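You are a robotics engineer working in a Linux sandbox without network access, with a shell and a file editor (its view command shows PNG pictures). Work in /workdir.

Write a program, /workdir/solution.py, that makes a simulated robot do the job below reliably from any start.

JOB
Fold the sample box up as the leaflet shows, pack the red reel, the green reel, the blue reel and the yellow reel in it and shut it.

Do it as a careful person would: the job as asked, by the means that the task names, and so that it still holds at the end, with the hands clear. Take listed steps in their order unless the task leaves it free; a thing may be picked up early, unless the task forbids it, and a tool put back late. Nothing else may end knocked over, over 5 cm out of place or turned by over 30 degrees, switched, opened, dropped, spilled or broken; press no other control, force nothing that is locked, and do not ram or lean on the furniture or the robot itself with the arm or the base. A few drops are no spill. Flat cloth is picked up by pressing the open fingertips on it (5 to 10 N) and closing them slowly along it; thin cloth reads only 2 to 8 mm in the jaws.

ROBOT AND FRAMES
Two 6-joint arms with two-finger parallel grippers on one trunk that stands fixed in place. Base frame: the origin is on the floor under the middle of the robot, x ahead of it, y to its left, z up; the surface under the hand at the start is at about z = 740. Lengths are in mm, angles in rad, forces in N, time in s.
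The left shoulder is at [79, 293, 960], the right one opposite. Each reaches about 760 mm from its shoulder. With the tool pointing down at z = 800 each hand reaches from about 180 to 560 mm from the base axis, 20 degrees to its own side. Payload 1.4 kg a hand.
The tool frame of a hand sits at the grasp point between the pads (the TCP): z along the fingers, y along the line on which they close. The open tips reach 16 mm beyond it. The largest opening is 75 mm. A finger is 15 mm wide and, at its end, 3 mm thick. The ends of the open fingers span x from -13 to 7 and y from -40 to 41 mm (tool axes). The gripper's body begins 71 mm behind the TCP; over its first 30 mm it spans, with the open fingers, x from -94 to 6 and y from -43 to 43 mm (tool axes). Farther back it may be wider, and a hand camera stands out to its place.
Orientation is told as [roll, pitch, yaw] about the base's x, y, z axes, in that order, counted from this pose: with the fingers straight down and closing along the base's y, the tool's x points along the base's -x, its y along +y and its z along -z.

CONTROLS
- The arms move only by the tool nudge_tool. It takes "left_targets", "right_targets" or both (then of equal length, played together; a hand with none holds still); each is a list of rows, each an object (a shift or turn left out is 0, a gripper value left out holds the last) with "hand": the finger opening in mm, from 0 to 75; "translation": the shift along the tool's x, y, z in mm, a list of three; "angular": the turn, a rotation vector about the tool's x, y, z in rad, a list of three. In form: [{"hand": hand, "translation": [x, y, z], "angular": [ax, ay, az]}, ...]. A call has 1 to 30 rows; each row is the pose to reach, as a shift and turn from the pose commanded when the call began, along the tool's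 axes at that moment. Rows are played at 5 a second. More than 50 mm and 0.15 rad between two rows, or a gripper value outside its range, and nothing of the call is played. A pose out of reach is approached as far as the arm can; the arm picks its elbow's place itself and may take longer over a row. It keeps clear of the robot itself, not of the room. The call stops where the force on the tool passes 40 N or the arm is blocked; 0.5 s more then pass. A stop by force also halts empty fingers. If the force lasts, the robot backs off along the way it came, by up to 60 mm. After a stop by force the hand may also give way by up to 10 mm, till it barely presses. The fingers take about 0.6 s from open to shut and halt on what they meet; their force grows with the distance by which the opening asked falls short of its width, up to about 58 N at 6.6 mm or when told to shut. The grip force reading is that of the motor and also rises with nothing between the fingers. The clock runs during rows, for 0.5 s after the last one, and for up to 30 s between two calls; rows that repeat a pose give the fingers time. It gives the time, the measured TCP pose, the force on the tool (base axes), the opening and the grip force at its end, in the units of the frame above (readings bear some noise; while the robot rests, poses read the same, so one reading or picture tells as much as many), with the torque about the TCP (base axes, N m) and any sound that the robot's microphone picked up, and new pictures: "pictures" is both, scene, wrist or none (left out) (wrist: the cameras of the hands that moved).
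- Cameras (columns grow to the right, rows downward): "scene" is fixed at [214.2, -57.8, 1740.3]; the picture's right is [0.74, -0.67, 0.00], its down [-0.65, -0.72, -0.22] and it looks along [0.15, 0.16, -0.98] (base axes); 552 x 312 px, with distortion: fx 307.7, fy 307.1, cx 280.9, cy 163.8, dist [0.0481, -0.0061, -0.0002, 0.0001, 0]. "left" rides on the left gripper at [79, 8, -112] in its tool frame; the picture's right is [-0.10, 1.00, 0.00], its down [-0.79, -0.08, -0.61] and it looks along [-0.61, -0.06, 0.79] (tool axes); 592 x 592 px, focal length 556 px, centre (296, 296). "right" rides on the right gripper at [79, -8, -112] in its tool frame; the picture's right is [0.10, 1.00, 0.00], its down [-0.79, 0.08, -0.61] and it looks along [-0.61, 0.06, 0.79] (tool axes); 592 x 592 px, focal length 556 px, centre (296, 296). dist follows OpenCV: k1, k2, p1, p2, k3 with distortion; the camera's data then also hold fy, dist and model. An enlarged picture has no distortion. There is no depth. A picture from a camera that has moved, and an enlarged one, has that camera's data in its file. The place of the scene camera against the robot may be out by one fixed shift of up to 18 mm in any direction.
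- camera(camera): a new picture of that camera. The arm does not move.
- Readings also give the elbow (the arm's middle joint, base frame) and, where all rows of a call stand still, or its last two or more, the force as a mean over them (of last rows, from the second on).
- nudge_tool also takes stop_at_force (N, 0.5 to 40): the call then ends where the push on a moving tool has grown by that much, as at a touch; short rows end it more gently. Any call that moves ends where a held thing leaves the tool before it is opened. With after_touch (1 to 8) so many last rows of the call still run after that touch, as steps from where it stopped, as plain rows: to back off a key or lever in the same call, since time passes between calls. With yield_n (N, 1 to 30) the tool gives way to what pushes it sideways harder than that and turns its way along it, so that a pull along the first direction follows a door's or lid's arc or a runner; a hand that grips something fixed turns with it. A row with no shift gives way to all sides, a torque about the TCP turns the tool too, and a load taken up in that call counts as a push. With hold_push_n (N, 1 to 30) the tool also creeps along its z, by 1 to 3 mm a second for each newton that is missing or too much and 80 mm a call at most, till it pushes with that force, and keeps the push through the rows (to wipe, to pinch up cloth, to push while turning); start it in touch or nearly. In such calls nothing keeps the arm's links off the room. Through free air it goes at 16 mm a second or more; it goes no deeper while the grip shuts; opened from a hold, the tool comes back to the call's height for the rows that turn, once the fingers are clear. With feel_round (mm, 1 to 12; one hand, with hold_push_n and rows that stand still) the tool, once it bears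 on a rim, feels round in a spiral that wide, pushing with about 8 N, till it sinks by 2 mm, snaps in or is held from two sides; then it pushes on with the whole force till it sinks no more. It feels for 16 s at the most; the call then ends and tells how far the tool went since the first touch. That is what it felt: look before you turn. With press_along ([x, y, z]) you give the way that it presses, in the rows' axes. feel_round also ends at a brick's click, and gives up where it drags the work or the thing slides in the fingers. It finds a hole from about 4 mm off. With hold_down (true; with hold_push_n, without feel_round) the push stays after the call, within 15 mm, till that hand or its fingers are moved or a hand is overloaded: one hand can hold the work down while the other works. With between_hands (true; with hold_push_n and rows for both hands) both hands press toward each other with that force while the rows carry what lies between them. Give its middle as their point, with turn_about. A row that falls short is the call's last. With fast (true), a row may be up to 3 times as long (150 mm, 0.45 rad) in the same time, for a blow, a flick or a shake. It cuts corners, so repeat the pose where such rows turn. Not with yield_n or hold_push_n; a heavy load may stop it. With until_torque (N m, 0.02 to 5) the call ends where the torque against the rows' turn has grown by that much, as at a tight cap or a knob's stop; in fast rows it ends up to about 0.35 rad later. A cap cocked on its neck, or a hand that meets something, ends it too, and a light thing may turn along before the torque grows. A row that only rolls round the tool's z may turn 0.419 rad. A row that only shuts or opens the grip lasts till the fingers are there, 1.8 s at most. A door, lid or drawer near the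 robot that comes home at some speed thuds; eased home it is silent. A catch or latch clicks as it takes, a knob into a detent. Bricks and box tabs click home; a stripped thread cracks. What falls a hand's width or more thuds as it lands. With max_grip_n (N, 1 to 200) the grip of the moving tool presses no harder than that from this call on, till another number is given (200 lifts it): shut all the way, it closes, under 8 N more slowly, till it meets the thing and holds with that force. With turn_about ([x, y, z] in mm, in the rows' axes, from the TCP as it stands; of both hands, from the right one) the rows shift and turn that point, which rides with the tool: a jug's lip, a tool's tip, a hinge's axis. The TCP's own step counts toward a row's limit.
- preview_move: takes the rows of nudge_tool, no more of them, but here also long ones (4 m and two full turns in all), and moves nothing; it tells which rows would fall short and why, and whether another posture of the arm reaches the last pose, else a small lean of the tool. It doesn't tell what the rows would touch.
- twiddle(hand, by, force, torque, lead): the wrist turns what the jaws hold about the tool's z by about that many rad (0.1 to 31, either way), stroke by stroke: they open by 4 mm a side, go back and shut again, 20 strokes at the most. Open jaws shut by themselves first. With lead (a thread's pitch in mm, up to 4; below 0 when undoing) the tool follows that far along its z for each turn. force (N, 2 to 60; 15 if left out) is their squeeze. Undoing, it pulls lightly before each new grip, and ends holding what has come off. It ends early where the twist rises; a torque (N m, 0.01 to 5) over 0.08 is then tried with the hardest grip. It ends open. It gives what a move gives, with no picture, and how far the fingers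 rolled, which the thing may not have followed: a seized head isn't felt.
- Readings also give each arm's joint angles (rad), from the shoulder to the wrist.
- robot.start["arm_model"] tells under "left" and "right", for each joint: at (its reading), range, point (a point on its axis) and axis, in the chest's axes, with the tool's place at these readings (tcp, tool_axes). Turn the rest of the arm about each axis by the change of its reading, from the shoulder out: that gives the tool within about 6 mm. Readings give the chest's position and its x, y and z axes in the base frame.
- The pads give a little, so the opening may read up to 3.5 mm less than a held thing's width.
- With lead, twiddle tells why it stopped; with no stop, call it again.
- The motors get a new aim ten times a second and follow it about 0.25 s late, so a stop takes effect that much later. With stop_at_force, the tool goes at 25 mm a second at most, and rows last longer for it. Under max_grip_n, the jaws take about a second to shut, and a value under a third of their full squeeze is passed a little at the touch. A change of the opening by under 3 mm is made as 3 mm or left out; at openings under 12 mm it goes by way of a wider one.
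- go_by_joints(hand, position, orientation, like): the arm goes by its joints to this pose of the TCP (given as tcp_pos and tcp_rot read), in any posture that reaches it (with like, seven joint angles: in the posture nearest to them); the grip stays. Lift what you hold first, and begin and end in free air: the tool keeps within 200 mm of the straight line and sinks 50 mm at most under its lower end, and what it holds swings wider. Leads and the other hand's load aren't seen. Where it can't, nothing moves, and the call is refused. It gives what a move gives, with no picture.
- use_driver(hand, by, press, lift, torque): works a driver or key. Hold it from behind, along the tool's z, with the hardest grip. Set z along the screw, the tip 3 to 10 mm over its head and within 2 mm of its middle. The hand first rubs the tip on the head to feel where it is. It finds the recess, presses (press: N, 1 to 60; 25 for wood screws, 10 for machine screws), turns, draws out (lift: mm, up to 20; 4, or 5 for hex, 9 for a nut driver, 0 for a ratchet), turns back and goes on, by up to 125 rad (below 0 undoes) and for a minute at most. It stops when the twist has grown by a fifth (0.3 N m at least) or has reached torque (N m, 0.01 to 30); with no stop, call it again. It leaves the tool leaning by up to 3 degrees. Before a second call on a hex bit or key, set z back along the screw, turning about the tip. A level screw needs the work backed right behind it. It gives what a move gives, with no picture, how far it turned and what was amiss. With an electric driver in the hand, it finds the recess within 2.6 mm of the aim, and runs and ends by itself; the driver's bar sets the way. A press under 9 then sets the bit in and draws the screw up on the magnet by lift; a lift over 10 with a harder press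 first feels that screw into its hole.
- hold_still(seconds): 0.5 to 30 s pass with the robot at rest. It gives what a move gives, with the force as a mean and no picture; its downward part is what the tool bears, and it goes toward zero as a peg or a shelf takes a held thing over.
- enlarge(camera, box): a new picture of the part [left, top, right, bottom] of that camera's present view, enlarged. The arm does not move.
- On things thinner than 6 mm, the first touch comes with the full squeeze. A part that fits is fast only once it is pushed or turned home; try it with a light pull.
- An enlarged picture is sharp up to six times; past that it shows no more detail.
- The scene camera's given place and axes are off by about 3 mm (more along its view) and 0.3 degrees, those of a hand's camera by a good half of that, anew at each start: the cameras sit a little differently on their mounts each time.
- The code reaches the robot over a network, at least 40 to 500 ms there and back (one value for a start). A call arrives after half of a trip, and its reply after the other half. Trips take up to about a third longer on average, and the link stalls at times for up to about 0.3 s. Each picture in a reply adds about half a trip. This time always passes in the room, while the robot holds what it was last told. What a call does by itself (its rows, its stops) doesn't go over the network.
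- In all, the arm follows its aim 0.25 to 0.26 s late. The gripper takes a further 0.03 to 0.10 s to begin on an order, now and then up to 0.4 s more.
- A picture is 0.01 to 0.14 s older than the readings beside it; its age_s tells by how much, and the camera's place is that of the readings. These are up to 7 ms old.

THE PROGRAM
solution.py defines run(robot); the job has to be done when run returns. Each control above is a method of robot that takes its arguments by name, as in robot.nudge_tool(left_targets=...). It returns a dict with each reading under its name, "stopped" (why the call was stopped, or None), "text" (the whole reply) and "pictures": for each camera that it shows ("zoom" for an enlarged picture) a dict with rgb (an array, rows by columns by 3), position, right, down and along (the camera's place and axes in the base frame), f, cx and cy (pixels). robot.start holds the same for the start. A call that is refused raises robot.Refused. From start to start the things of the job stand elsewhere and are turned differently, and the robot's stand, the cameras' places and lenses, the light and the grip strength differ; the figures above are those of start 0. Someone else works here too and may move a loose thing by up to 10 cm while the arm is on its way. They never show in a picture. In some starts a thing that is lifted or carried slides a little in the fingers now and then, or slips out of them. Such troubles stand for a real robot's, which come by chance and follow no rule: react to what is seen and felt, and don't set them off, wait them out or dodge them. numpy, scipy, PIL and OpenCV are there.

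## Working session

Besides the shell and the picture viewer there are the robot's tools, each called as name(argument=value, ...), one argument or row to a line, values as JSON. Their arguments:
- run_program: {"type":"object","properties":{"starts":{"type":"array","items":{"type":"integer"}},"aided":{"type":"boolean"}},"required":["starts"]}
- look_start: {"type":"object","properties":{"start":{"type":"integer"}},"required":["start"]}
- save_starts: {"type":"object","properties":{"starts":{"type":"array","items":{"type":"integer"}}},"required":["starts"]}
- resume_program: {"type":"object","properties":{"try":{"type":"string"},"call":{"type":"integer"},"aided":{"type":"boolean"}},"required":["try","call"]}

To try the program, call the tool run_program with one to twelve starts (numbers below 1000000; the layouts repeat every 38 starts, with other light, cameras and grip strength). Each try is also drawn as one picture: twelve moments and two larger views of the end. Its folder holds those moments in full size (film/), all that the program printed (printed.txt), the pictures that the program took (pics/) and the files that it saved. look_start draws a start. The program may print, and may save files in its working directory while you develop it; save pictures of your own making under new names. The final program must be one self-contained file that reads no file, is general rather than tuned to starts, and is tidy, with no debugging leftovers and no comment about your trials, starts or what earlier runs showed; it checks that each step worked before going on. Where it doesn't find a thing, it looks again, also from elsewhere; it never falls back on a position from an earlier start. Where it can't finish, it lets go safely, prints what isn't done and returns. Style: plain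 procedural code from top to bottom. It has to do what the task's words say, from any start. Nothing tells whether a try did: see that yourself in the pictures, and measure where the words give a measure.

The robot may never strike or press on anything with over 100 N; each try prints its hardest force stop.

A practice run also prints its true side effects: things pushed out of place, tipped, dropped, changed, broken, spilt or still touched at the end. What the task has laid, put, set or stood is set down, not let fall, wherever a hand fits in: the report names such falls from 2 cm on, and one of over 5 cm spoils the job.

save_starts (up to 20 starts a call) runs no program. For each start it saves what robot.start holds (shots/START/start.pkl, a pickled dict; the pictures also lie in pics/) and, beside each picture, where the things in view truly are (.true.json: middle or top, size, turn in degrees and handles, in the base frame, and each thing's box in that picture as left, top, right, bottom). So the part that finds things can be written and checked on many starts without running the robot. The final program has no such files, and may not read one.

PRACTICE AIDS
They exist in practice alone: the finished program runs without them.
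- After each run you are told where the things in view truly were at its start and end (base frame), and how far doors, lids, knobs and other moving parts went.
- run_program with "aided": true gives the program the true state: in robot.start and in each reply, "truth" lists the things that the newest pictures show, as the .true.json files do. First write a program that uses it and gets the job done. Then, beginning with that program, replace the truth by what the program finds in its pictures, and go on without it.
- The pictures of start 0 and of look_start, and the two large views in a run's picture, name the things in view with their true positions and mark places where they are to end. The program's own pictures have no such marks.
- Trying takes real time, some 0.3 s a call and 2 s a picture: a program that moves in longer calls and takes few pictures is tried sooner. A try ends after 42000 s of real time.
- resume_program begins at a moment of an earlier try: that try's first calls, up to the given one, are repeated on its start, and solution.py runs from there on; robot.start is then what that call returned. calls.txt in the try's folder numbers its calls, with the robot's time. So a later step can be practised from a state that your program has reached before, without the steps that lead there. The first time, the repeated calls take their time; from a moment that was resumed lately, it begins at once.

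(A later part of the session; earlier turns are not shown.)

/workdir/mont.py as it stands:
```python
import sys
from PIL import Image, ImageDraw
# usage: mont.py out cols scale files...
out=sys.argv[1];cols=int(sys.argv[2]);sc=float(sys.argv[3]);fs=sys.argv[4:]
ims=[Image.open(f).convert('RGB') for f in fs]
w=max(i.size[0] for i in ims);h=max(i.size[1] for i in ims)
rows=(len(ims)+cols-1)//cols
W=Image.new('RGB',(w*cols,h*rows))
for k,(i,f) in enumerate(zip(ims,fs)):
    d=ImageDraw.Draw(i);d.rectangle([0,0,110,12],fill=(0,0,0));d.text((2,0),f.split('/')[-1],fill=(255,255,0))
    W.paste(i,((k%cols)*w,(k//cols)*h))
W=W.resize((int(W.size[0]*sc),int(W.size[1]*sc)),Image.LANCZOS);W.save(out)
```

```bash
cd /workdir; cat src/y_aid.py; cat src/e0.py; awk '{print $1,$2,$4,$5,$6,$7}' runs/150_start28/calls.txt | sed -n '470,640p' | awk '{printf "%s:%s:%s  ", $1,$2,substr($3,1,3)} END{print ""}'; ls runs/150_start28/film runs/150_start28/pics | tail -60 | tr '\n' ' '
```

```text
# ================================================================ development aids
import pickle, os, time
np.set_printoptions(precision=2, suppress=True, linewidth=190)
NAMES = {'inner wall': 'inner', 'wall top': 'top', 'front wall': 'front', 'back wall': 'back', 'left lid wing': 'left wing', 'right lid wing': 'right wing', 'lid flap': 'tuck'}
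_call = call
now.count = 0; now.truth = []; now.shots = []
MOCK = bool(os.environ.get('MOCK'))
import builtins
def print(*a, **k):
    if MOCK or not QUIET or str(a[0]).startswith(('Trying', 'Not done', 'The box', 'Letting')): builtins.print(*a, **k)
    if not MOCK:
        with open('log.txt', 'a') as f: builtins.print(*a, file=f, **k)
QUIET = False
def call(control, **a):
    r = _call(control, **a); now.count += 1
    if r.get('truth'): now.truth = list({**{t['name']: t for t in now.truth}, **{t['name']: t for t in r['truth']}}.values())
    odd = [l for l in r['text'].split('\n') if not l.startswith(('left_', 'right_', 'chest', 't:', 'left joints', 'right joints', 'stops so far')) and l.strip()]
    if odd and control == 'nudge_tool': print('   TEXT', now.count, odd)
    return r
def note(*a):
    if not MOCK: print('  .', *a)
def true_box():
    if MOCK and now.box.any(): return now.box
    for t in now.truth:
        if t['name'] == 'sample box': return np.array([t['centre'][0], t['centre'][1], np.radians((t['yaw'] + 180) % 180 - 90)])
    return now.box
def true_folds():
    out = {}
    for t in now.truth:
        if 'now' in t and t['name'].startswith('sample box '):
            n = t['name'][11:]; out['tuck' if 'tuck' in n else NAMES.get(n, n)] = t['now']
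    return out
def scene(): call('camera', camera='scene')
def zoom(u=0, v=0, size=200):
    c = call('camera', camera='scene')['pictures']['scene']; d = (in_box(u, v, 20) - c['position']) @ np.column_stack([c['right'], c['down'], c['along']])
    x, y = c['f'] * d[:2] / d[2] + [c['cx'], c['cy']]; k = size * c['f'] / d[2]
    return call('enlarge', camera='scene', box=[int(max(0, x - k * 1.3)), int(max(0, y - k * .75)), int(x + k * 1.3), int(y + k * .75)])['pictures']['zoom']
def state(tag, *hands, look=True):
    if MOCK: return
    if look: scene()
    s = f'{tag} #{now.count}'
    for h in hands:
        w = now.arms[h].goal; p, R = tool_pose(h)
        s += f" {h[0]} e{(turn(UP, now.box[2]).T @ (p + R @ w['tip'] - w['at'])).round().astype(int).tolist()} F{np.round(now.reply[h + '_force']).astype(int).tolist()} o{opening(h)} g{now.reply[h + '_grasp_force']:.0f}".replace(', ', ',')
    b = [t for t in now.truth if t['name'] == 'sample box']
    if b: s += f" | {b[0]['centre'][0]:.0f},{b[0]['centre'][1]:.0f},{b[0]['centre'][2]:.0f} y{b[0]['yaw'] + 90:.0f} t{b[0]['tilt']}"
    seen = vars(now).setdefault('shown', {}); new = {n: a for n, a in true_folds().items() if abs(a - seen.get(n, 0)) > 1.5}; seen.update(new)
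    s += ' ' + ' '.join((''.join(w[0] for w in n.split()) if ' ' in n else n) + f'={a:.0f}' for n, a in sorted(new.items()))
    print(s)
def save(name):
    if MOCK: return
    pickle.dump({k: v for k, v in vars(now).items() if k not in ('robot', 'shots')}, open(f'ck{now.count}.pkl', 'wb'))
def restore(robot, path):
    vars(now).update(pickle.load(open(path if '/' in path else f'/workdir/ck/{path}.pkl', 'rb'))); now.robot = robot
    for a in now.arms.values(): a.load_from = None; a.limits[2, 0] = LEAST_ELBOW; a.anchored = True
    if MOCK: robot.adopt(now)
    elif abs(robot.start['t'] - now.reply['t']) > .8: print('RESUME MISMATCH', robot.start['t'], now.reply['t'])
short = lambda n: ''.join(w[0] for w in n.split()) if ' ' in n else n
def wrap(name, after=None, before=None):
    f = globals()[name]
    def g(*a, **k):
        if before: before(*a, **k)
        r = f(*a, **k)
        if after: after(r, *a, **k)
        return r
    globals()[name] = g
def boxerr():
    e = (now.box - true_box()) * [1, 1, 57.3]; return f"{now.box[0]:.0f},{now.box[1]:.0f},{now.box[2] * 57.3:.0f} err {e[0]:.1f},{e[1]:.1f},{e[2]:.1f}"
def after_survey(r, hand, look, *creases, **k):
    t = true_folds(); print(f'  see #{now.count}', hand[0], boxerr(), ' '.join(f"{short(n)}={now.folds[n]:.0f}({t.get(n, np.nan):.0f})" for n in creases), len(r))
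    pickle.dump(dict(views=[{k: x for k, x in v.items() if k != 'maps'} for v in r], creases=creases, folds=now.before, true=t, box=true_box(), after=(now.box, dict(now.folds))), open(f'survey{now.count}.pkl', 'wb'))
    for n in creases:
        if n in t and abs(now.folds[n] - t[n]) > 5 and t[n] > -5:
            print('  WRONG', n)
            if CHEAT: now.folds[n] = t[n]
CHEAT = False
def before_step(what, *a):
    now.step = [j[0] for j in JOB].index(what); print(f'== {now.step} {what} #{now.count}'); save('')
def resume(robot, path, first=None, last=99):
    restore(robot, path)
    for task in JOB[now.step if first is None else first:last + 1]:
        if not attempt(*task): return print('FAILED')
wrap('attempt', before=before_step)
if not MOCK:
    wrap('survey', after_survey, lambda *a, **k: vars(now).update(before=dict(now.folds), truth=[]))
    wrap('locate', lambda r: print('  locate', boxerr()))
    wrap('place_box', lambda r, *a: r or print('  no fit', now.count))
    wrap('read_creases', lambda r, v, n: r or print('  no angle', n, now.count))
    wrap('read_lid', lambda r, v, n: r or print('  no lid', now.count))
    wrap('match_outline', lambda r, *a: r or print('  no match', now.count))
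    wrap('find_tray', lambda r, h: print('  tray', r[0].round(), [t['centre'][:2] for t in now.truth if 'tray' in t['name']]))
    wrap('fit_errors', lambda r, *a: setattr(now, 'misses', r))
    wrap('calibrate', lambda r, h: print('  cal', len(now.misses), round(max(now.misses), 2), boxerr()))
else:
    import sys
    def match_outline(*a): return True
    def fit_errors(*a): return [0]
    def locate(): now.box = true_box()
    study = lambda hand: shoot(hand); read_lid = lambda v, c: now.folds.update(back=87, lid=92) or True; read_creases = lambda v, c: [now.folds.setdefault(n, 0) for n in c] or True
    def place_box(view, *a):
        if os.environ.get('OFF'):
            e = np.array(eval(os.environ['OFF'])); p = vars(now).get('place')
            if p and is_at(p): now.box = np.array([p[1 + int(e[0])], berth(p)[1] + e[1] * 13, e[2] * .041])
        view['box'] = now.box
        return True
    wrap('get_ready', before=lambda h, p, *a: setattr(now, 'place', p))
    wrap('set_tabs', lambda r: setattr(now, 'sounds', 'click'))
    now.put = {}
    wrap('put', lambda r, hand, u, v: now.put.update({c: (u, v) for c in REELS if REELS[c][2] == (u, v)}))

_leaning = leaning
def leaning(arm, w, q, lo, hi):
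    r = _leaning(arm, w, q, lo, hi); p, R = true_pose(arm, r[0]); a = np.linalg.norm(vector(R @ w['axes'].T))
    if a > .03 and vars(now).get('leant') != now.count: now.leant = now.count; print('   lean', now.count, round(a, 2), r[1], w['at'].round(), r[0])
    return r

def room(hand, w):
    arm = now.arms[hand]; p = w['at'] - w['axes'] @ w['tip']; q = posture(hand, p, w['axes']); q, miss = inverse(arm, p, w['axes'], q)
    r = np.minimum(q - arm.limits[:, 0], arm.limits[:, 1] - q)
    return f'{r.min():5.2f}j{r.argmin()}' if miss < 1 else '  far  '
if MOCK:
    lag = lambda hand: np.zeros(3)
    needed_push = lambda hand, most: np.zeros(3)
    if os.environ.get('NOPUSH'): STIFFNESS = STIFFNESS * 1000

def tab(tag, *hands):
    if MOCK: return
    f = {}
    for c in ('scene', 'right', 'left'):
        call('camera', camera=c); f.update(true_folds())
        if c == 'scene': state(tag, *hands, look=False)
        if {'front', 'top', 'inner'} <= set(f): break
    if {'front', 'top', 'inner'} <= set(f):
        R, s = panel_pose('inner', f); print('      f/t/i', f['front'], f['top'], f['inner'], 'tab', (R @ [-173.9, 0, 0] + s)[[0, 2]].round(1))
    else: print(f)

RECT = {'base': (-71.6, 71.5, -81.5, 81.5), 'front': (-119.7, -71.6, -81.8, 81.8), 'top': (-126.4, -119.7, -78.2, 78.2), 'inner': (-171, -126.4, -77, 77),
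        'back': (71.5, 119.6, -80.8, 80.8), 'lid': (119.6, 250.7, -76.9, 76.9), 'tuck': (250.7, 290.2, -65, 65), 'left side': (-68.2, 68.2, 81.5, 128.1),
        'left front ear': (-127, -68.2, 84, 126.4), 'left back ear': (68.2, 122.6, 84, 126.4), 'left wing': (150, 235, 76.9, 115.8)}
RECT.update({n.replace('left', 'right'): (a, b, -d, -c) for n, (a, b, c, d) in RECT.items() if 'left' in n})
def hull_points(o):
    t = np.linspace(0, 1, 39)[:, None]; out = []
    for s in 1, -1:
        a = np.array([[7, o / 2, 16], [7, o / 2 + 3, 16], [-8, o / 2 + 3, 16], [-8, o / 2, 16]]); b = np.array([[7, o / 2, -60], [7, o / 2 + 27, -60], [-80, o / 2 + 27, -60], [-80, o / 2, -60]])
        for i in range(4):
            for k in np.linspace(0, 1, 7)[:-1]:
                out.append(((a[i] * (1 - k) + a[(i + 1) % 4] * k) * (1 - t) + (b[i] * (1 - k) + b[(i + 1) % 4] * k) * t) * [1, s, 1])
    g = lambda x, y, z: np.stack(np.meshgrid(x, y, z), -1).reshape(-1, 3)
    w = max(o / 2 + 27, 43)
    out += [g(np.linspace(-94, 7, 18), np.linspace(-w, w, 18), [-62, -75]), g([-60, -30, 7], np.linspace(-65, 65, 20), [-80, -100]), g(np.linspace(60, 100, 8), np.linspace(-30, 30, 10), [-105, -125])]
    return np.concatenate(out)
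def clearance(p, R, o, folds, limit=12):
    P = (hull_points(o) @ R.T + p - in_box(0, 0, 0)) @ turn(UP, now.box[2]); H = hull_points(o); out = {}
    for n, (a, b, c, d) in RECT.items():
        Q, s = panel_pose(n, folds); L = (P - s) @ Q
        e = np.abs(L - [(a + b) / 2, (c + d) / 2, 0]) - [(b - a) / 2, (d - c) / 2, 1.4]
        dist = np.linalg.norm(e.clip(0), axis=1) + e.max(1).clip(max=0)
        if dist.min() < limit: out[n] = f'{dist.min():.0f}@{H[dist.argmin()].round().astype(int).tolist()}'.replace(' ', '')
    if P[:, 2].min() < limit: out['table'] = f'{P[:, 2].min():.0f}'
    return out
def clear_way(w, folds, o=None, limit=12): return clearance(w['at'] - w['axes'] @ w['tip'], w['axes'], w['jaw'] if o is None else o, {**now.folds, **folds}, limit)

_shoot = shoot
def shoot(hand):
    v = _shoot(hand)
    if not MOCK:
        now.shots.append(dict(view=v, arms=pickle.loads(pickle.dumps(now.arms)), box=now.box, folds=dict(now.folds), truth=now.truth, first_x=now.first_x, trays=now.trays, count=now.count, caller=[f.name for f in __import__('traceback').extract_stack()[-8:]]))
        pickle.dump(now.shots.pop(), open(f'view{now.count}.pkl', 'wb'))
    return v
if MOCK:
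    def spot_reels(view):
        r = [np.array(t['centre'][:2]) for f in ('scene', 'left', 'right') for t in __import__('json').load(open(f"/workdir/shots/{__import__('sys').argv[1]}/pics/000_{f}.true.json"))['things'] if t['name'] == 'reel']
        r = sorted({(p[0], p[1] * int(os.environ.get('MIRROR', 1))) for p in r}, key=lambda p: -p[1])
        return {c: in_box(*now.put[c], 0)[:2] if c in now.put else np.array(p) for c, p in zip(REELS, r)}
    _grip = grip
    def grip(hand, w, force):
        o = _grip(hand, w, force)
        if w['tip'][2] == 16 and abs(w['at'][2] - 749) < .1: o = now.reply[hand + '_opening'] = now.arms[hand].goal['jaw'] = 53
        return o
def restore_view(robot, path):
    v = pickle.load(open(path, 'rb')); now.robot, now.reply = robot, robot.start
    now.arms, now.box, now.folds, now.count, now.truth, now.first_x = v['arms'], v['box'], v['folds'], v['count'], v['truth'], v.get('first_x') or v['box'][0]
    for a in now.arms.values(): a.load_from = None; a.limits[2, 0] = LEAST_ELBOW; a.anchored = True
    now.trays = v.get('trays', [])
    if MOCK: robot.adopt(now)
def trace(*hands, cams=('scene',), every=1):
    """state after each move"""
    global move
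    plain = vars(trace).setdefault('plain', move)
    def traced(**k):
        try: plain(**k)
        finally:
            trace.n += 1
            if not MOCK and trace.n % every == 0:
                for c in cams: call('camera', camera=c)
                state('   ', *hands, look=False)
    trace.n = 0; move = traced if hands else plain
def after(robot, run, n):
    """resumes right after the survey that ended at call n"""
    restore_view(robot, f'/workdir/runs/{run}/view{n}.pkl'); s = pickle.load(open(f'/workdir/runs/{run}/survey{n}.pkl', 'rb'))
    now.box, now.folds = s.get('after', (np.mean([v['box'] for v in s['views']], axis=0), {**now.folds, **{c: s['true'][c] for c in s['creases']}}))

def tip(panel='tuck', chain=('back', 'lid', 'tuck'), end=290.2):
    if MOCK: return
    now.truth = []
    for c in 'scene', 'left', 'right':
        call('camera', camera=c); f = true_folds()
        if set(chain) <= set(f): break
    state('  ', 'left', 'right', look=False)
    R, s = panel_pose(panel, f); print('       ', [f.get(k) for k in chain], 'tip', (R @ [end, 0, 0] + s)[[0, 2]].round(1), 'push', now.arms['left'].goal['push'].round(1))
def tabtip(): tip('inner', ('front', 'top', 'inner'), -173.9)

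def trace_lid(every=1):
    global push_lid
    plain = push_lid
    def push_lid(ways, most, backed=False):
        for i, w in enumerate(ways):
            try: plain([w], most, backed)
            finally:
                if not MOCK and (backed and i % every == 0 or i == len(ways) - 1):
                    now.truth = []
                    call('camera', camera='left'); f = true_folds()
                    if 'back' not in f or 'lid' not in f: scene()
                    f = true_folds(); now.shown = {**vars(now).get('shown', {}), **f}
                    state(f'{i} {now.arms["left"].goal["push"].round()} {now.arms["right"].goal["push"].round()[0]} {[round(f.get(n, 0)) for n in ("back", "lid", "tuck")]}', 'left', 'right', look=False)
if not MOCK:
    for n, hs in (('break_crease', ()), ('sweep', ()), ('break_ear', ()), ('break_front', ()), ('roll_front', ('right',)), ('turn_inner_down', ('left',)), ('set_tabs', ()), ('swing_lid', ('left',)), ('tuck_in', ('left',))):
        wrap(n, lambda r, *a, n=n, hs=hs: state('    ' + n, *hs))
    wrap('swing_lid', lambda r: save(''))
CHEAT = False
QUIET = True
470:1200.9:nud  471:1201.1:cam  472:1205.3:nud  473:1205.4:cam  474:1209.1:nud  475:1209.2:cam  476:1217.4:nud  477:1219.2:nud  478:1221.5:nud  479:1222.6:nud  480:1223.9:nud  481:1225.2:nud  482:1227.3:nud  483:1230.0:nud  484:1230.2:cam  485:1236.4:nud  486:1236.5:cam  487:1241.8:nud  488:1242.0:cam  489:1245.9:nud  490:1246.1:cam  491:1250.4:nud  492:1250.5:cam  493:1256.0:nud  494:1256.2:cam  495:1264.4:nud  496:1266.3:nud  497:1268.6:nud  498:1269.7:nud  499:1271.0:nud  500:1272.3:nud  501:1274.2:nud  502:1276.9:nud  503:1277.0:cam  504:1282.9:nud  505:1283.1:cam  506:1287.8:nud  507:1288.0:cam  508:1291.8:nud  509:1292.0:cam  510:1300.7:nud  511:1302.6:nud  512:1304.9:nud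  513:1306.0:nud  514:1307.2:nud  515:1308.5:nud  516:1310.4:nud  517:1313.2:nud  518:1313.3:cam  519:1319.7:nud  520:1319.9:cam  521:1324.8:nud  522:1325.0:cam  523:1328.8:nud  524:1329.1:cam  525:1339.0:nud  526:1340.9:nud  527:1343.2:nud  528:1344.9:nud  529:1346.2:nud  530:1347.7:nud  531:1349.7:nud  532:1352.4:nud  533:1352.6:cam  534:1358.5:nud  535:1358.7:cam  536:1363.6:nud  537:1363.7:cam  538:1367.7:nud  539:1367.9:cam  540:1377.3:nud  541:1379.2:nud  542:1381.5:nud  543:1383.2:nud  544:1384.5:nud  545:1386.0:nud  546:1388.1:nud  547:1390.4:nud  548:1392.5:nud  549:1393.4:go_  550:1394.9:nud  551:1397.4:nud  552:1398.3:go_  553:1401.6:nud  554:1405.6:nud  555:1405.7:cam  556:1412.0:nud  557:1412.2:cam  558:1417.4:nud  559:1417.5:cam  560:1421.5:nud  561:1421.7:cam  562:1431.9:nud  563:1433.8:nud  564:1436.0:nud  565:1437.9:nud  566:1439.2:nud  567:1440.7:nud  568:1443.0:nud  569:1445.7:nud  570:1445.9:cam  571:1452.0:nud  572:1452.2:cam  573:1461.6:nud  574:1463.5:nud  575:1465.8:nud  576:1467.3:nud  577:1474.0:nud  578:1475.7:nud  579:1476.8:nud  580:1477.9:nud  581:1479.0:nud  582:1480.1:nud  583:1481.2:nud  584:1482.2:nud  585:1483.3:nud  586:1484.4:nud  587:1485.5:nud  588:1486.6:nud  589:1487.7:nud  590:1488.8:nud  591:1489.9:nud  592:1491.0:nud  593:1492.1:nud  594:1493.2:nud  595:1494.3:nud  596:1495.4:nud  597:1496.5:nud  598:1497.5:nud  599:1498.7:nud  600:1499.7:nud  601:1500.8:nud  602:1501.9:nud  603:1503.0:nud  604:1504.1:nud  605:1505.2:nud  606:1506.3:nud  607:1507.4:nud  608:1508.5:nud  609:1510.0:nud  610:1511.9:nud  611:1518.4:nud  612:1519.9:nud  613:1521.5:nud  614:1527.0:nud  615:1528.1:nud  616:1529.2:nud  617:1530.3:nud  618:1531.4:nud  619:1532.5:nud  620:1533.6:nud  621:1535.2:nud  622:1536.2:nud  623:1538.3:nud  624:1539.8:nud  625:1541.3:nud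  626:1542.8:nud  627:1544.9:nud  628:1546.4:nud  629:1547.9:nud  630:1549.4:nud  631:1551.5:nud  632:1553.0:nud  633:1554.5:nud  634:1556.0:nud  635:1558.1:nud  636:1559.6:nud  637:1561.1:nud  638:1562.6:nud  639:1564.0:nud  640:1567.0:nud  
544_left.json 544_left.png 546_left.json 546_left.png 549_left.json 549_left.png 558_left.json 558_left.png 560_left.json 560_left.png 562_left.json 562_left.png 564_left.json 564_left.png 573_left.json 573_left.png 575_left.json 575_left.png 578_left.json 578_left.png 580_left.json 580_left.png 589_left.json 589_left.png 591_left.json 591_left.png 593_left.json 593_left.png 595_left.json 595_left.png 612_left.json 612_left.png 614_left.json 614_left.png 616_left.json 616_left.png 618_left.json 618_left.png 627_left.json 627_left.png 629_left.json 629_left.png 701_left.json 701_left.png 703_left.json 703_left.png 705_left.json 705_left.png 714_left.json 714_left.png 716_left.json 716_left.png 718_left.json 718_left.png 720_left.json 720_left.png 722_left.json 722_left.png 724_left.json 724_left.png 
```

View /workdir/runs/150_start28/film.png

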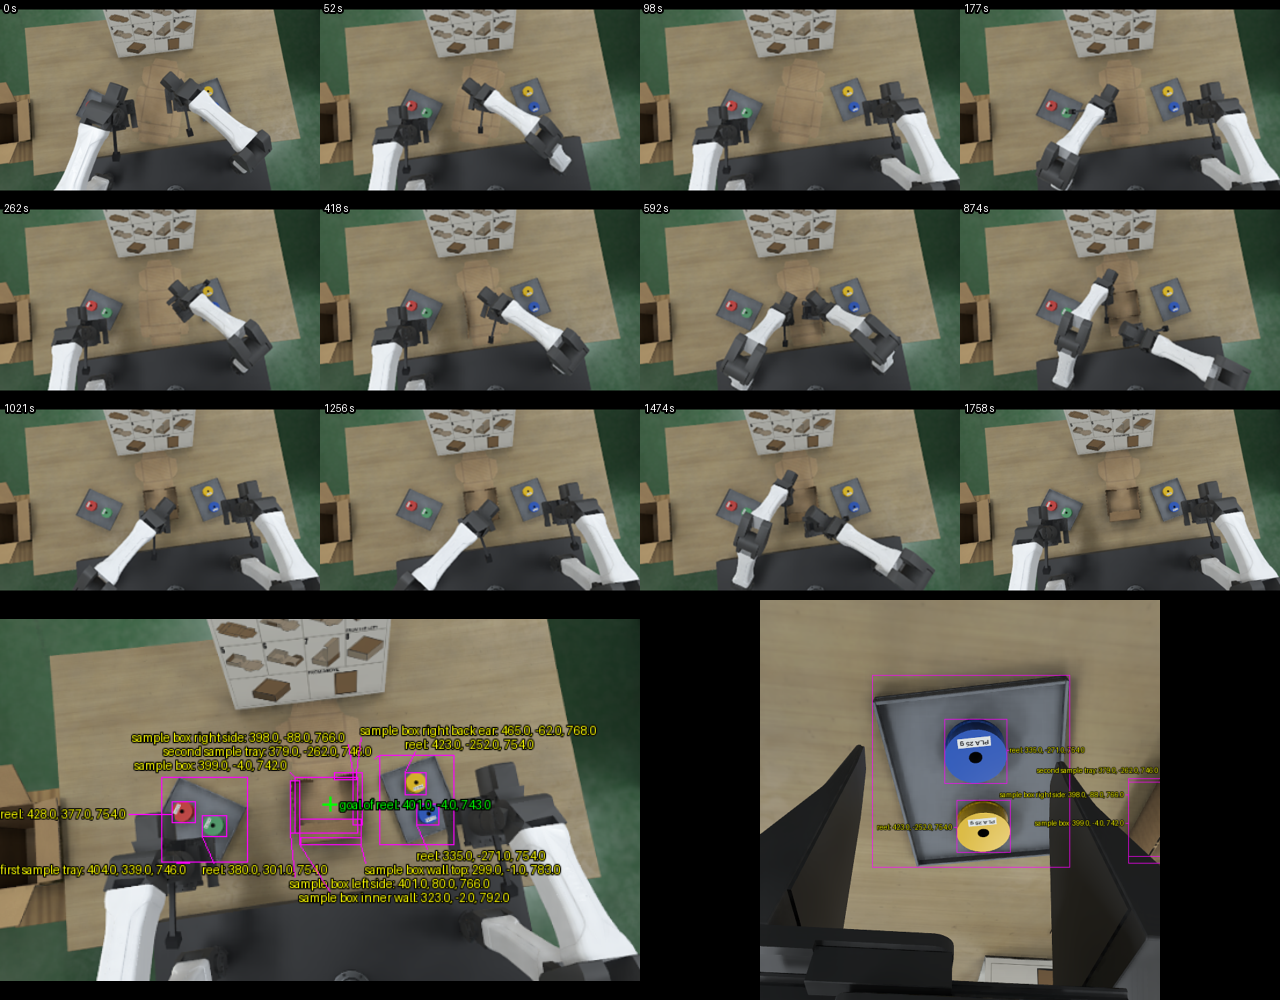

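```bash
cd /workdir; awk '{print $1,$2,$4,$5,$6,$7}' runs/150_start28/calls.txt | sed -n '300,470p' | awk '{printf "%s:%.1f:%s  ", $1,$2-p,substr($3,1,3); p=$2} END{print ""}'; head -5 runs/150_start28/calls.txt; cat dev/mont.py; ls runs/150_start28/pics | grep png | tr '\n' ' '
```

```text
300:879.4:nud  301:1.1:nud  302:1.0:nud  303:1.1:nud  304:1.1:nud  305:1.1:nud  306:1.1:nud  307:1.1:nud  308:1.1:nud  309:1.1:nud  310:1.1:nud  311:1.1:nud  312:1.1:nud  313:1.0:nud  314:1.2:nud  315:1.1:nud  316:1.0:nud  317:1.1:nud  318:1.1:nud  319:1.1:nud  320:1.1:nud  321:1.1:nud  322:1.1:nud  323:1.1:nud  324:1.1:nud  325:1.1:nud  326:1.1:nud  327:1.1:nud  328:1.5:nud  329:1.9:nud  330:6.3:nud  331:1.5:nud  332:1.5:nud  333:5.7:nud  334:1.1:nud  335:1.1:nud  336:1.1:nud  337:1.1:nud  338:1.1:nud  339:1.0:nud  340:1.1:nud  341:1.1:nud  342:1.5:nud  343:3.1:nud  344:2.1:nud  345:0.9:go_  346:1.5:nud  347:2.5:nud  348:0.9:go_  349:4.9:nud  350:4.0:nud  351:0.1:cam  352:6.0:nud  353:0.2:cam  354:5.2:nud  355:0.2:cam  356:3.9:nud  357:0.1:cam  358:4.5:nud  359:0.2:cam  360:5.3:nud  361:0.1:cam  362:9.2:nud  363:1.9:nud  364:2.3:nud  365:1.3:nud  366:1.5:nud  367:1.3:nud  368:1.8:nud  369:2.8:nud  370:0.1:cam  371:6.0:nud  372:0.2:cam  373:5.1:nud  374:0.2:cam  375:3.7:nud  376:0.2:cam  377:4.3:nud  378:0.2:cam  379:5.5:nud  380:0.1:cam  381:9.2:nud  382:1.9:nud  383:2.2:nud  384:1.3:nud  385:6.8:nud  386:1.7:nud  387:1.0:nud  388:1.1:nud  389:1.1:nud  390:1.1:nud  391:1.1:nud  392:1.1:nud  393:1.1:nud  394:1.1:nud  395:1.1:nud  396:1.1:nud  397:1.1:nud  398:1.1:nud  399:1.1:nud  400:1.1:nud  401:1.0:nud  402:1.1:nud  403:1.1:nud  404:1.1:nud  405:1.1:nud  406:1.1:nud  407:1.1:nud  408:1.1:nud  409:1.1:nud  410:1.1:nud  411:1.1:nud  412:1.1:nud  413:1.1:nud  414:1.0:nud  415:1.1:nud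  416:1.1:nud  417:1.5:nud  418:1.9:nud  419:6.3:nud  420:2.0:nud  421:1.5:nud  422:4.9:nud  423:1.1:nud  424:1.1:nud  425:1.1:nud  426:1.1:nud  427:1.0:nud  428:1.1:nud  429:1.1:nud  430:1.1:nud  431:2.1:nud  432:1.5:nud  433:1.5:nud  434:1.5:nud  435:2.1:nud  436:1.5:nud  437:1.4:nud  438:1.6:nud  439:2.0:nud  440:1.5:nud  441:1.5:nud  442:1.5:nud  443:2.1:nud  444:1.5:nud  445:1.5:nud  446:1.5:nud  447:1.5:nud  448:2.9:nud  449:5.1:nud  450:0.2:cam  451:6.0:nud  452:0.1:cam  453:4.8:nud  454:0.2:cam  455:3.4:nud  456:0.2:cam  457:4.4:nud  458:0.2:cam  459:5.3:nud  460:0.1:cam  461:8.1:nud  462:1.9:nud  463:2.3:nud  464:1.1:nud  465:1.5:nud  466:1.2:nud  467:1.9:nud  468:2.8:nud  469:0.1:cam  470:5.8:nud  
1 0.8 s go_by_joints
2 1.7 s go_by_joints
3 5.0 s nudge_tool
4 8.3 s nudge_tool
5 8.5 s camera
import sys,glob
from PIL import Image
run,cam=sys.argv[1],sys.argv[2]; a,b=(int(x) for x in sys.argv[3:5]); crop=eval(sys.argv[5]) if len(sys.argv)>5 else None; k=float(sys.argv[6]) if len(sys.argv)>6 else 1
fs=sorted(glob.glob(f'runs/{run}/pics/*_{cam}.png'),key=lambda f:int(f.split('/')[-1].split('_')[0]))[a:b]
print([f.split('/')[-1] for f in fs])
ims=[Image.open(f).convert('RGB') for f in fs]
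ims=[(m.crop(crop) if crop else m) for m in ims]; ims=[m.resize((int(m.width*k),int(m.height*k)),Image.LANCZOS) for m in ims]
w,h=ims[0].size; n=min(len(ims),max(1,1650//w))
W=Image.new('RGB',(n*w,h*((len(ims)+n-1)//n)))
for i,m in enumerate(ims): W.paste(m,((i%n)*w,(i//n)*h))
W.save('/tmp/m.png')
000_left.png 000_right.png 000_scene.png 006_scene.png 010_left.png 013_left.png 015_left.png 018_left.png 020_left.png 023_left.png 029_right.png 032_right.png 034_right.png 037_right.png 040_right.png 043_right.png 047_right.png 051_left.png 053_left.png 057_right.png 061_right.png 064_right.png 077_right.png 079_right.png 084_left.png 087_left.png 089_left.png 092_left.png 094_left.png 096_left.png 100_left.png 105_right.png 108_right.png 110_right.png 112_right.png 115_right.png 117_right.png 121_right.png 124_left.png 127_left.png 136_left.png 138_left.png 175_left.png 178_left.png 187_left.png 190_left.png 193_right.png 196_right.png 205_right.png 207_right.png 243_right.png 245_right.png 249_left.png 251_left.png 253_left.png 281_left.png 283_left.png 287_right.png 289_right.png 291_right.png 319_right.png 321_right.png 324_left.png 326_left.png 336_left.png 338_left.png 400_left.png 402_left.png 405_left.png 407_left.png 409_left.png 411_left.png 420_left.png 422_left.png 424_left.png 427_left.png 429_left.png 431_left.png 503_left.png 505_left.png 507_left.png 509_left.png 511_left.png 513_left.png 523_left.png 525_left.png 527_left.png 529_left.png 538_left.png 540_left.png 542_left.png 544_left.png 546_left.png 549_left.png 558_left.png 560_left.png 562_left.png 564_left.png 573_left.png 575_left.png 578_left.png 580_left.png 589_left.png 591_left.png 593_left.png 595_left.png 612_left.png 614_left.png 616_left.png 618_left.png 627_left.png 629_left.png 701_left.png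 703_left.png 705_left.png 714_left.png 716_left.png 718_left.png 720_left.png 722_left.png 724_left.png 
```

```bash
cd /workdir; cat src/b_eye.py
```

```text
# ---------------------------------------------------------------- the blank

CARD = 2.8


def both_sides(cuts):
    return cuts + [[(u, -v) for u, v in reversed(cut)] for cut in cuts]


# Panel: its parent, the ends of its crease and its cut edges (card on the left hand).
PANELS = {
    'base': (None, [], both_sides([[(-67, 26.3), (-67, 62.7), (-62.1, 62.7), (-62.1, 26.3), (-67, 26.3)]])),
    'front': ('base', [(-71.6, -81.8), (-71.6, 81.8)], both_sides([[(-76, 81.8), (-119, 81.8)]])),
    'top': ('front', [(-119.7, -78.2), (-119.7, 78.2)], both_sides([[(-120, 78.2), (-126, 78.2)]])),
    'inner': ('top', [(-126.4, -78.2), (-126.4, 78.2)],
              both_sides([[(-127, 78.2), (-170.7, 75.3), (-170.7, 61), (-173.9, 59.5), (-173.9, 28.5), (-170.7, 27), (-170.7, 0)]])),
    'back': ('base', [(71.5, 80.8), (71.5, -80.8)], both_sides([[(119, 80.8), (72, 80.8)]])),
    'lid': ('back', [(119.6, 76.9), (119.6, -76.9)], both_sides([[(250.7, 76.8), (244, 76.8)]])),
    'tuck': ('lid', [(250.7, 71.5), (250.7, -71.5)], both_sides([[(290.2, 0), (290.2, 60.3), (251, 71.5)]])),
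    'left side': ('base', [(-68.2, 81.5), (68.2, 81.5)], [[(67.7, 128.1), (-67.7, 128.1)]]),
    'left front ear': ('left side', [(-68.2, 83.9), (-68.2, 126.4)],
                       [[(-68.5, 126.4), (-107, 126.4), (-127, 116.2), (-127, 83.9), (-68.5, 83.9)]]),
    'left back ear': ('left side', [(68.2, 126.4), (68.2, 84.1)],
                      [[(68.5, 84.1), (122.6, 84.1), (122.6, 117), (103.5, 126.4), (68.5, 126.4)]]),
    'left wing': ('lid', [(125, 76.9), (243.5, 76.9)],
                  [[(243.5, 77.5), (229, 115.8), (168.5, 115.8), (155, 108.5), (139.5, 98), (131, 90), (126.5, 83), (125, 77.5)]]),
}
PANELS.update({name.replace('left', 'right'): (parent.replace('left', 'right'), both_sides([crease])[1], both_sides(cuts)[1:])
               for name, (parent, crease, cuts) in PANELS.items() if 'left' in name})


def panel_pose(name, folds):
    """Turn and shift that take a panel's middle plane from the flat blank to its folded place."""
    parent, crease, _ = PANELS[name]
    if parent is None:
        return np.eye(3), UP * CARD / 2
    R, shift = panel_pose(parent, folds)
    hinge, end = np.array([(*point, 0) for point in crease])
    fold = turn(np.sign(end - hinge), np.radians(folds.get(name, 0)))
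    return R @ fold, shift + R @ (hinge - fold @ hinge)


def lies_flat(name, folds):
    return name is None or abs(folds.get(name, 0)) < 3 and lies_flat(PANELS[name][0], folds)


def hangs_on(name, creases):
    return name is not None and (name in creases or hangs_on(PANELS[name][0], creases))


def panel_shape(name):
    """The convex outline of a panel in the flat blank."""
    creases = [crease for other, (parent, crease, _) in PANELS.items() if name in (other, parent)]
    return cv2.convexHull(np.float32(sum(creases + PANELS[name][2], [])))[:, 0]


def flat_edges(cuts, step=3):
    """Points along edges on the upper face of the flat blank, and the edges' outward normals."""
    points, along = [], []
    for cut in cuts:
        for a, b in zip(cut, cut[1:]):
            a, b = np.array([*a, CARD]), np.array([*b, CARD])
            length = np.linalg.norm(b - a)
            n = max(1, int(length / step))
            points += [a + (b - a) * (i + .5) / n for i in range(n)]
            along += [(b - a) / length] * n
    return np.array(points), np.cross(along, UP)


def placed(points, box):
    return points @ turn(UP, box[2]).T + [box[0], box[1], TABLE]


# ---------------------------------------------------------------- pictures

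REDNESS = np.float32([1, -1.45, .45])                        # of log colours; tells card from wood in any light


def shoot(hand):
    """A hand camera's picture, with what is needed to tell where it was taken from."""
    view = dict(call('camera', camera=hand)['pictures'][hand], hand=hand, q=joints_unflexed(hand), jaw=opening(hand))
    p, R, _ = forward(now.arms[hand], joints_read(hand))
    axes = Rotation.from_matrix(np.column_stack([view['right'], view['down'], view['along']])).as_matrix()
    view['mount'] = R.T @ (view['position'] - p), R.T @ axes
    return view


def camera_pose(view, error=None):
    arm = now.arms[view['hand']]
    error = arm.error if error is None else error
    p, R = true_pose(arm, view['q'] + error[:6], error)
    return p + R @ (view['mount'][0] + error[12:15]), R @ matrix(error[15:18]) @ view['mount'][1]


def project(view, pose, points):
    d = (points - pose[0]) @ pose[1]
    return view['f'] * d[..., :2] / np.maximum(d[..., 2:], 1) + [view['cx'] - .5, view['cy'] - .5]


def past_fingers(view):
    """The mask of what a hand camera sees past its own gripper."""
    mask, gap = np.ones(np.shape(view['rgb'])[:2], np.uint8), view['jaw'] / 2
    parts = [[(x, s * y, z) for xs, ys, z in (((7, -8), (gap, gap + 3), 16), ((7, -80), (gap, gap + 27), -60)) for x in xs for y in ys]
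             for s in (1, -1)] + [[(x, y, z) for x in (7, -94) for y in (-65, 65) for z in (-62, -100)]]
    for part in parts:
        cv2.fillConvexPoly(mask, cv2.convexHull(project(view, view['mount'], np.array(part)).round().astype(np.int32)), 0)
    return cv2.erode(mask, np.ones((9, 9)))


def edge_maps(view, blur):
    """Slopes of brightness and of hue, where the picture shows card or table top, and that mask."""
    rgb = np.asarray(view['rgb']).astype(np.float32)
    bright = np.log(cv2.GaussianBlur(rgb, (0, 0), blur) + 8)[..., 1]
    hue = np.log(cv2.GaussianBlur(rgb, (0, 0), max(blur, 1.5)) + 8) @ REDNESS
    r, g, b = cv2.split(cv2.GaussianBlur(rgb, (0, 0), 1))
    warm = ((r > 1.15 * b) & (g > 25) & (r > .98 * g)).astype(np.uint8)
    warm = cv2.morphologyEx(warm, cv2.MORPH_CLOSE, cv2.getStructuringElement(cv2.MORPH_ELLIPSE, (19, 19)))
    warm = cv2.erode(warm * past_fingers(view), np.ones((7, 7)), borderValue=0).astype(np.float32)
    slopes = [cv2.Sobel(image, cv2.CV_32F, dx, 1 - dx) * gain / 8 * warm
              for image, gain in ((bright, blur / .03), (hue, max(blur, 1.5) / .012)) for dx in (1, 0)]
    return np.stack(slopes, -1), warm


def pixel_edges(view, pose, points, normals):
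    """Edge points in the picture, and their outward normals there."""
    pixels = project(view, pose, points)
    along = project(view, pose, points + np.cross(UP, normals)) - pixels
    across = np.stack([along[:, 1], -along[:, 0]], -1) / (np.linalg.norm(along, axis=1, keepdims=True) + 1e-9)
    return pixels, across * np.sign(((project(view, pose, points + normals) - pixels) * across).sum(1))[:, None]


def edge_score(slopes, across):
    bright = -(slopes[..., 0] * across[..., 0] + slopes[..., 1] * across[..., 1])
    hue = -(slopes[..., 2] * across[..., 0] + slopes[..., 3] * across[..., 1])
    return bright / (1 + np.abs(bright) / 2) + .6 * hue / (1 + np.abs(hue))


def sample(image, pixels):
    return cv2.remap(image, pixels[..., 0].astype(np.float32), pixels[..., 1].astype(np.float32), cv2.INTER_LINEAR)


# ---------------------------------------------------------------- calibration

BOX_SPREAD = np.array([15, 15, .05])
# Where a left hand's camera studies the blank from: u, v, z, heading, lean and sideways roll.
STUDY = [(-10, 30, 120, 0, 0, 0), (0, 130, 110, -1.5, 0, 0), (120, 110, 80, -1.5, .2, 0), (60, -20, 70, 0, .2, -.55),
         (10, 90, 70, -.3, .1, .45), (20, -30, 110, .7, .1, 0), (30, 120, 100, -2.2, .1, 0)]


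def nudged(pose, change):
    return pose[0] + change[:3], pose[1] @ matrix(change[3:])


def coarse_match(view, pose, points, normals, span):
    """The camera pose, turned so that the blank's outline falls best on the picture's edges."""
    slopes, _ = edge_maps(view, 2.5)
    height, width = slopes.shape[:2]
    dx, dy = (grid.reshape(-1, 1) for grid in np.meshgrid(*[np.arange(-span, span + 1, 3)] * 2))
    best = -np.inf, pose
    for roll in np.radians(np.arange(-6, 6.1, 1.5)):
        rolled = nudged(pose, np.array([0, 0, 0, 0, 0, roll]))
        pixels, across = pixel_edges(view, rolled, points[::2], normals[::2])
        x, y = ((pixels - [view['cx'], view['cy']]) / view['f']).T.clip(-1, 1)
        columns = (pixels[:, 0] + dx * (1 + x * x) + dy * x * y + .5).clip(0, width - 1).astype(int)
        rows = (pixels[:, 1] + dy * (1 + y * y) + dx * x * y + .5).clip(0, height - 1).astype(int)
        scores = edge_score(slopes[rows, columns], across).sum(1)
        k = scores.argmax()
        if scores[k] > best[0]:
            best = scores[k], nudged(rolled, np.array([0, 0, 0, dy[k, 0], -dx[k, 0], 0]) / view['f'])
    return best[1]


def match_outline(view, span):
    """Pairs the flat blank's edge points with edges in the picture; None if too few of them agree."""
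    outline, normals = flat_edges(cut for *_, cuts in PANELS.values() for cut in cuts)
    points, normals = placed(outline, now.box), normals @ turn(UP, now.box[2]).T
    start = coarse_match(view, camera_pose(view), points, normals, span)
    change, spread = np.zeros(6), np.array([10, 10, 10, .05, .05, .05])
    maps = {blur: edge_maps(view, blur) for blur in (1, 2)}
    for reach in 14, 10, 7, 5, 3, 2.5:
        slopes, warm = maps[2 if reach > 6 else 1]
        pixels, across = pixel_edges(view, nudged(start, change), points, normals)
        offsets = np.arange(-reach, reach + .01, .5)
        scores = edge_score(sample(slopes, pixels[:, None] + offsets[:, None] * across[:, None]), across[:, None])
        k = (scores * (1 - .3 * (offsets / reach) ** 2)).argmax(1)
        strength, seen = scores.max(1).clip(0, 1), sample(warm, pixels[:, None])[:, 0] > .9
        use = seen & (strength > .35) & (k > 0) & (k < len(offsets) - 1)
        if use.sum() < 30:
            return None
        match = SimpleNamespace(view=view, points=outline[use], across=across[use], weight=strength[use],
                                pixels=(pixels + offsets[k, None] * across)[use])
        change = least_squares(lambda c: np.r_[misfit(match, nudged(start, c), now.box), c / spread], change,
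                               loss='soft_l1' if reach > 6 else 'cauchy', f_scale=reach / 4, x_scale=spread).x
    agree = (np.abs(misfit(match, nudged(start, change), now.box) / match.weight) < 1.5).sum()
    return match if agree > 50 and agree > .6 * seen.sum() else None


def misfit(match, pose, box):
    pixels = project(match.view, pose, placed(match.points, box))
    return ((pixels - match.pixels) * match.across).sum(1) * match.weight


def set_error(arm, error):
    arm.q, arm.error = arm.q + error[:6] - arm.error[:6], error
    arm.goal = way(*true_pose(arm, arm.q), jaw=arm.goal['jaw'])


def fit_errors(matches, box):
    """Fits both arms' errors and the blank's place to all the pictures of the blank; tells by how many pixels each misses."""
    spread = np.r_[ERROR_SPREAD, ERROR_SPREAD, BOX_SPREAD]

    def residuals(x):
        errors = {'left': x[:18], 'right': x[18:36]}
        return np.concatenate([misfit(m, camera_pose(m.view, errors[m.view['hand']]), box + x[36:]) for m in matches] + [x / spread * 3])

    def loss(z):
        soft = np.arange(len(z)) < len(z) - len(spread)
        root = np.where(soft, np.sqrt(1 + z), 1)
        return np.array([np.where(soft, 2 * (root - 1), z), 1 / root, np.where(soft, -.5 / root ** 3, 0)])

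    start = np.r_[now.arms['left'].error, now.arms['right'].error, now.box - box]
    x = least_squares(residuals, start, loss=loss, f_scale=1.5, x_scale=spread, ftol=1e-4).x
    now.box = box + x[36:]
    set_error(now.arms['left'], x[:18])
    set_error(now.arms['right'], x[18:36])
    return [float(np.median(np.abs(misfit(m, camera_pose(m.view), now.box) / m.weight))) for m in matches]


def calibrate(least):
    """Looks at the flat blank from at least so many sides with each hand and fits the arms' errors to that."""
    matches, box = [], now.box
    for hand in HANDS:
        s, own = SIDE[hand], []
        park(OTHER[hand])
        for u, v, z, heading, lean, roll in STUDY:
            ways = (way(in_box(u - back, s * v, z), with_box(turn(X, s * roll) @ facing(s * heading, lean + back / 300)), jaw=75)
                    for back in (0, 40, 80))
            w = next((w for w in ways if in_reach(hand, w, .07) and platform_gap(w) > 0), None)
            if w:
                with suppress(OutOfReach):
                    move(settle=2, **{hand: travel(hand, w, 800)})
                match = match_outline(shoot(hand), 60 if own else 120)
                if match:
                    own.append(match)
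                    misses = fit_errors(matches + own, box)
        park(hand)
        if len(own) < least or max(misses) > 3.5:
            for arm in now.arms.values():
                set_error(arm, np.zeros(18))
            raise Trouble('the pictures of the blank do not agree')
        matches += own


# ---------------------------------------------------------------- finding the box

ANGLES = np.arange(0, 116)


def panels_without(creases):
    """The panels that can be seen and do not hang on the named creases."""
    hidden = ['inner', 'left front ear', 'right front ear'] * ('inner' in now.folds)
    return [name for name in PANELS if not hangs_on(name, [*creases, *hidden]) and not (hidden and name == 'base')]


def in_sight(points, eye, folds):
    """Which points of the box frame no panel hides from the eye."""
    free = points[:, 2] > -1
    for name in PANELS:
        R, shift = panel_pose(name, folds)
        start, ray = (points - shift) @ R, (eye - points) @ R
        share = -start[:, 2] / np.where(np.abs(ray[:, 2]) < 1e-6, 1e-6, ray[:, 2])
        hit, shape = (start + share[:, None] * ray)[:, None, :2], panel_shape(name)
        side, to = np.roll(shape, -1, 0) - shape, hit - shape
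        inside = (side[:, 0] * to[..., 1] - side[:, 1] * to[..., 0] > 0).all(1)
        free &= ~(inside & (share > .02) & (share < 1) & (np.abs(start[:, 2]) > CARD / 2))
    return free


def seen_edges(view, names, folds, creased=()):
    """The panels' cut edges and some creases, as far as a view should show them: points, directions and whether they lie on the table."""
    parts = []
    for name in names:
        (R, shift), flat = panel_pose(name, folds), lies_flat(name, folds)
        points, normals = flat_edges(PANELS[name][2] + [PANELS[name][1]] * (name in creased))
        points[:, 2] = CARD / 2 * flat
        parts.append(np.column_stack([points @ R.T + shift, np.cross(UP, normals) @ R.T, np.full(len(points), flat)]))
    edges = np.concatenate(parts)
    eye = (view['pose'][0] - in_box(0, 0, 0)) @ turn(UP, now.box[2])
    return edges[in_sight(edges[:, :3], eye, folds)]


def study(hand):
    """A hand camera's picture with its maps of edges, one coarse and one fine."""
    view = shoot(hand)
    view['pose'], view['maps'] = camera_pose(view), []
    slopes, warm = edge_maps(view, 1)
    gx, gy = slopes[..., 0::2], slopes[..., 1::2]
    for blur in 3, 1.2:
        bands = [cv2.GaussianBlur(product.sum(2), (0, 0), blur + 2) for product in (gx * gx, 2 * gx * gy, gy * gy)]
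        view['maps'].append((edge_maps(view, blur)[0], np.dstack(bands + [warm])))
    return view


def likeness(view, level, edges, box):
    """For each edge point how well the picture bears it out, from -1 to 1; 0 where it cannot tell."""
    start, end = (project(view, view['pose'], placed(edges[:, :3] + edges[:, 3:6] * k, box)) for k in (0, 1))
    along = end - start
    length = np.linalg.norm(along, axis=1)
    x, y = -along[:, 1] / (length + 1e-9), along[:, 0] / (length + 1e-9)
    slopes, bands = (sample(image, start[:, None])[:, 0] for image in view['maps'][level])
    band = np.sqrt((bands[:, 0] * x * x + bands[:, 1] * x * y + bands[:, 2] * y * y).clip(0))
    score = np.where(edges[:, 6], edge_score(slopes, np.stack([x, y], -1)) / 1.6, band / (band + 1.2))
    return (score.clip(-.2, 1) - .3) * (bands[:, 3] > .9) * (length / 2).clip(0, 1)


def place_box(view, names, reach=27):
    """Fits the box's place to the edges of the named panels; tells whether they were found."""
    edges, spread = seen_edges(view, names, now.folds), np.array([reach, reach, reach / 150])
    middle = edges[:, :2].mean(0)

    def moved(change):
        heading = now.box[2] + change[2]
        return np.r_[(in_box(*middle, 0) - turn(UP, heading) @ [*middle, 0])[:2] + change[:2], heading]

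    def cost(share, level):
        return 2 * share @ share - likeness(view, level, edges, moved(share * spread)).sum()

    grid = np.stack(np.meshgrid(*[np.linspace(-1, 1, 2 * int(reach / n) + 1) for n in (2.2, 2.2, 3.3)]), -1).reshape(-1, 3)
    share = min(grid, key=lambda share: cost(share, 0))
    for level in 0, 1:
        simplex = share + np.r_[np.zeros((1, 3)), np.eye(3) / reach]
        share = minimize(cost, share, (level,), 'Nelder-Mead', options=dict(initial_simplex=simplex, xatol=.005, fatol=.01)).x
    scores = likeness(view, 1, edges, moved(share * spread))
    for telling in np.abs(edges[:, 3]) < .8, np.abs(edges[:, 4]) < .8:
        if (scores[telling] > 0).sum() < max(10, .55 * (scores[telling] != 0).sum()):
            return False
    now.box = view['box'] = moved(share * spread)
    return True


def support(views, names, angles, creased=(), slack=(0,)):
    """How well the pictures bear out the named panels' edges with some creases at these angles.

    Edges that overlap count once.  In each picture the box may be off its fitted place by any of the shifts in `slack`.
    """
    total = 0
    for view in views:
        edges = seen_edges(view, names, {**now.folds, **angles}, creased) * [1, 1, 1, 1, 1, 1, 0]
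        pixels = project(view, view['pose'], placed(edges[:, :3], view['box']))
        crowd = np.exp(-cdist(pixels, pixels, 'sqeuclidean') / 18).sum(1)
        total += max((likeness(view, 1, edges, view['box'] + shift) / crowd).sum() for shift in slack)
    return total


def read_creases(views, creases):
    """Sets the creases to the angles that fit the pictures best; tells whether all of them were found."""
    for i, name in enumerate(creases):
        names = panels_without([crease for crease in creases[i + 1:] if hangs_on(crease, [name])])
        scores = np.array([support(views, names, {name: angle}) for angle in ANGLES])
        best = np.argmax(scores - .03 * np.abs(ANGLES - now.folds.get(name, 0)))
        if scores[best] < np.median(scores) + 3:
            return False
        now.folds[name] = float(ANGLES[best])
    return True


def card_map(view, xs, ys):
    """The table as the scene camera sees it, x along the rows: by how much each spot is redder than those round it."""
    axes = np.array([view['right'], view['down'], view['along']])
    d = (np.stack(np.meshgrid(xs, ys, TABLE + CARD, indexing='ij'), -1)[:, :, 0] - view['position']) @ axes.T
    flat = d[..., :2] / d[..., 2:]
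    square, (k1, k2) = (flat ** 2).sum(2, keepdims=True), view.get('dist', (0, 0))[:2]
    pixels = flat * (1 + k1 * square + k2 * square ** 2) * view['f'] + [view['cx'] - .5, view['cy'] - .5]
    rgb = cv2.GaussianBlur(sample(np.float32(view['rgb']), pixels), (0, 0), 1)
    r, g, b = cv2.split(rgb)
    warm = cv2.erode(np.float32((r > 1.2 * b) & (r > g) & (g > 25) & (r < 250)), np.ones((3, 3)))
    hue = np.log(rgb + 8) @ REDNESS
    around = cv2.GaussianBlur(hue * warm, (0, 0), 12) / (cv2.GaussianBlur(warm, (0, 0), 12) + 1e-6)
    return np.clip((hue - around) / .015, -1, 1) * warm


def silhouette(eye, heading, step, half):
    """The outline of the box on the table, seen from the eye: positive just inside and negative just outside."""
    mask = np.zeros((2 * half + 1, 2 * half + 1), np.float32)
    for name in PANELS:
        R, shift = panel_pose(name, now.folds)
        rays = (panel_shape(name) @ R[:, :2].T + shift) @ turn(UP, heading).T - eye
        shadow = (eye + rays * (CARD - eye[2]) / rays[:, 2:])[:, 1::-1]
        cv2.fillConvexPoly(mask, np.int32(np.round(shadow / step + half)), 1)
    mask = cv2.morphologyEx(mask, cv2.MORPH_CLOSE, np.ones((3, 3)))
    return mask - cv2.GaussianBlur(mask, (0, 0), 6)


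def locate():
    """Finds the box to within a few centimetres with the scene camera."""
    view, step, half = call('camera', camera='scene')['pictures']['scene'], 2.5, 130
    xs, ys = np.arange(180 - half * step, 580 + half * step, step), np.arange(-220 - half * step, 220 + half * step, step)
    card, found = card_map(view, xs, ys), []
    for heading in np.radians(np.arange(-60, 60, 1.5)):
        model = silhouette(view['position'] - [380, 0, TABLE], heading, step, half)
        _, score, _, (column, row) = cv2.minMaxLoc(cv2.matchTemplate(card, model, cv2.TM_CCORR))
        found.append((score, xs[row + half], ys[column + half], heading))
    now.box = np.array(max(found)[1:])


def look_at(hand, point, distance, heading=0, lean=0):
    """Aims a hand's camera at a point, leaning more or looking more along the arm than asked only as far as the arm needs it."""
    x, y, _ = point - now.arms[hand].points[0]
    ways = [way(point, facing(heading + np.clip(np.arctan2(y, x) - heading, -most, most), lean + more), (-35, 0, distance), jaw=75)
            for most in (0, .3, .6, .9) for more in np.arange(0, .8, .05)]
    w = next((w for w in ways if in_reach(hand, w, .08) and platform_gap(w) > 0), None)
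    if w:
        with suppress(OutOfReach):
            move(settle=2, **{hand: travel(hand, w, 850)})


def survey(hand, look, *creases, read=None):
    """Updates the box's place and the angles of the named creases; a look is a point (u, v), a distance, a heading and a lean."""
    u, v, distance, heading, *lean = look
    views = []
    for swing, farther in (.45, 0), (-.45, 0), (0, 25), (None, 25), (.3, 50), (-.3, 50):
        if swing is None and not views:
            park(hand)
            locate()
        look_at(hand, in_box(u, v, 0), distance + farther, now.box[2] + heading - SIDE[hand] * (swing or 0), *lean)
        view = study(hand)
        if place_box(view, panels_without(creases)):
            views = [earlier for earlier in views if np.linalg.norm((earlier['box'] - now.box) * [1, 1, 100]) < 6] + [view]
            if len(views) > 1 and (read or read_creases)(views, creases):
                now.box = np.mean([view['box'] for view in views], axis=0)
                return views
    raise Trouble('the box is not as it should be')
```

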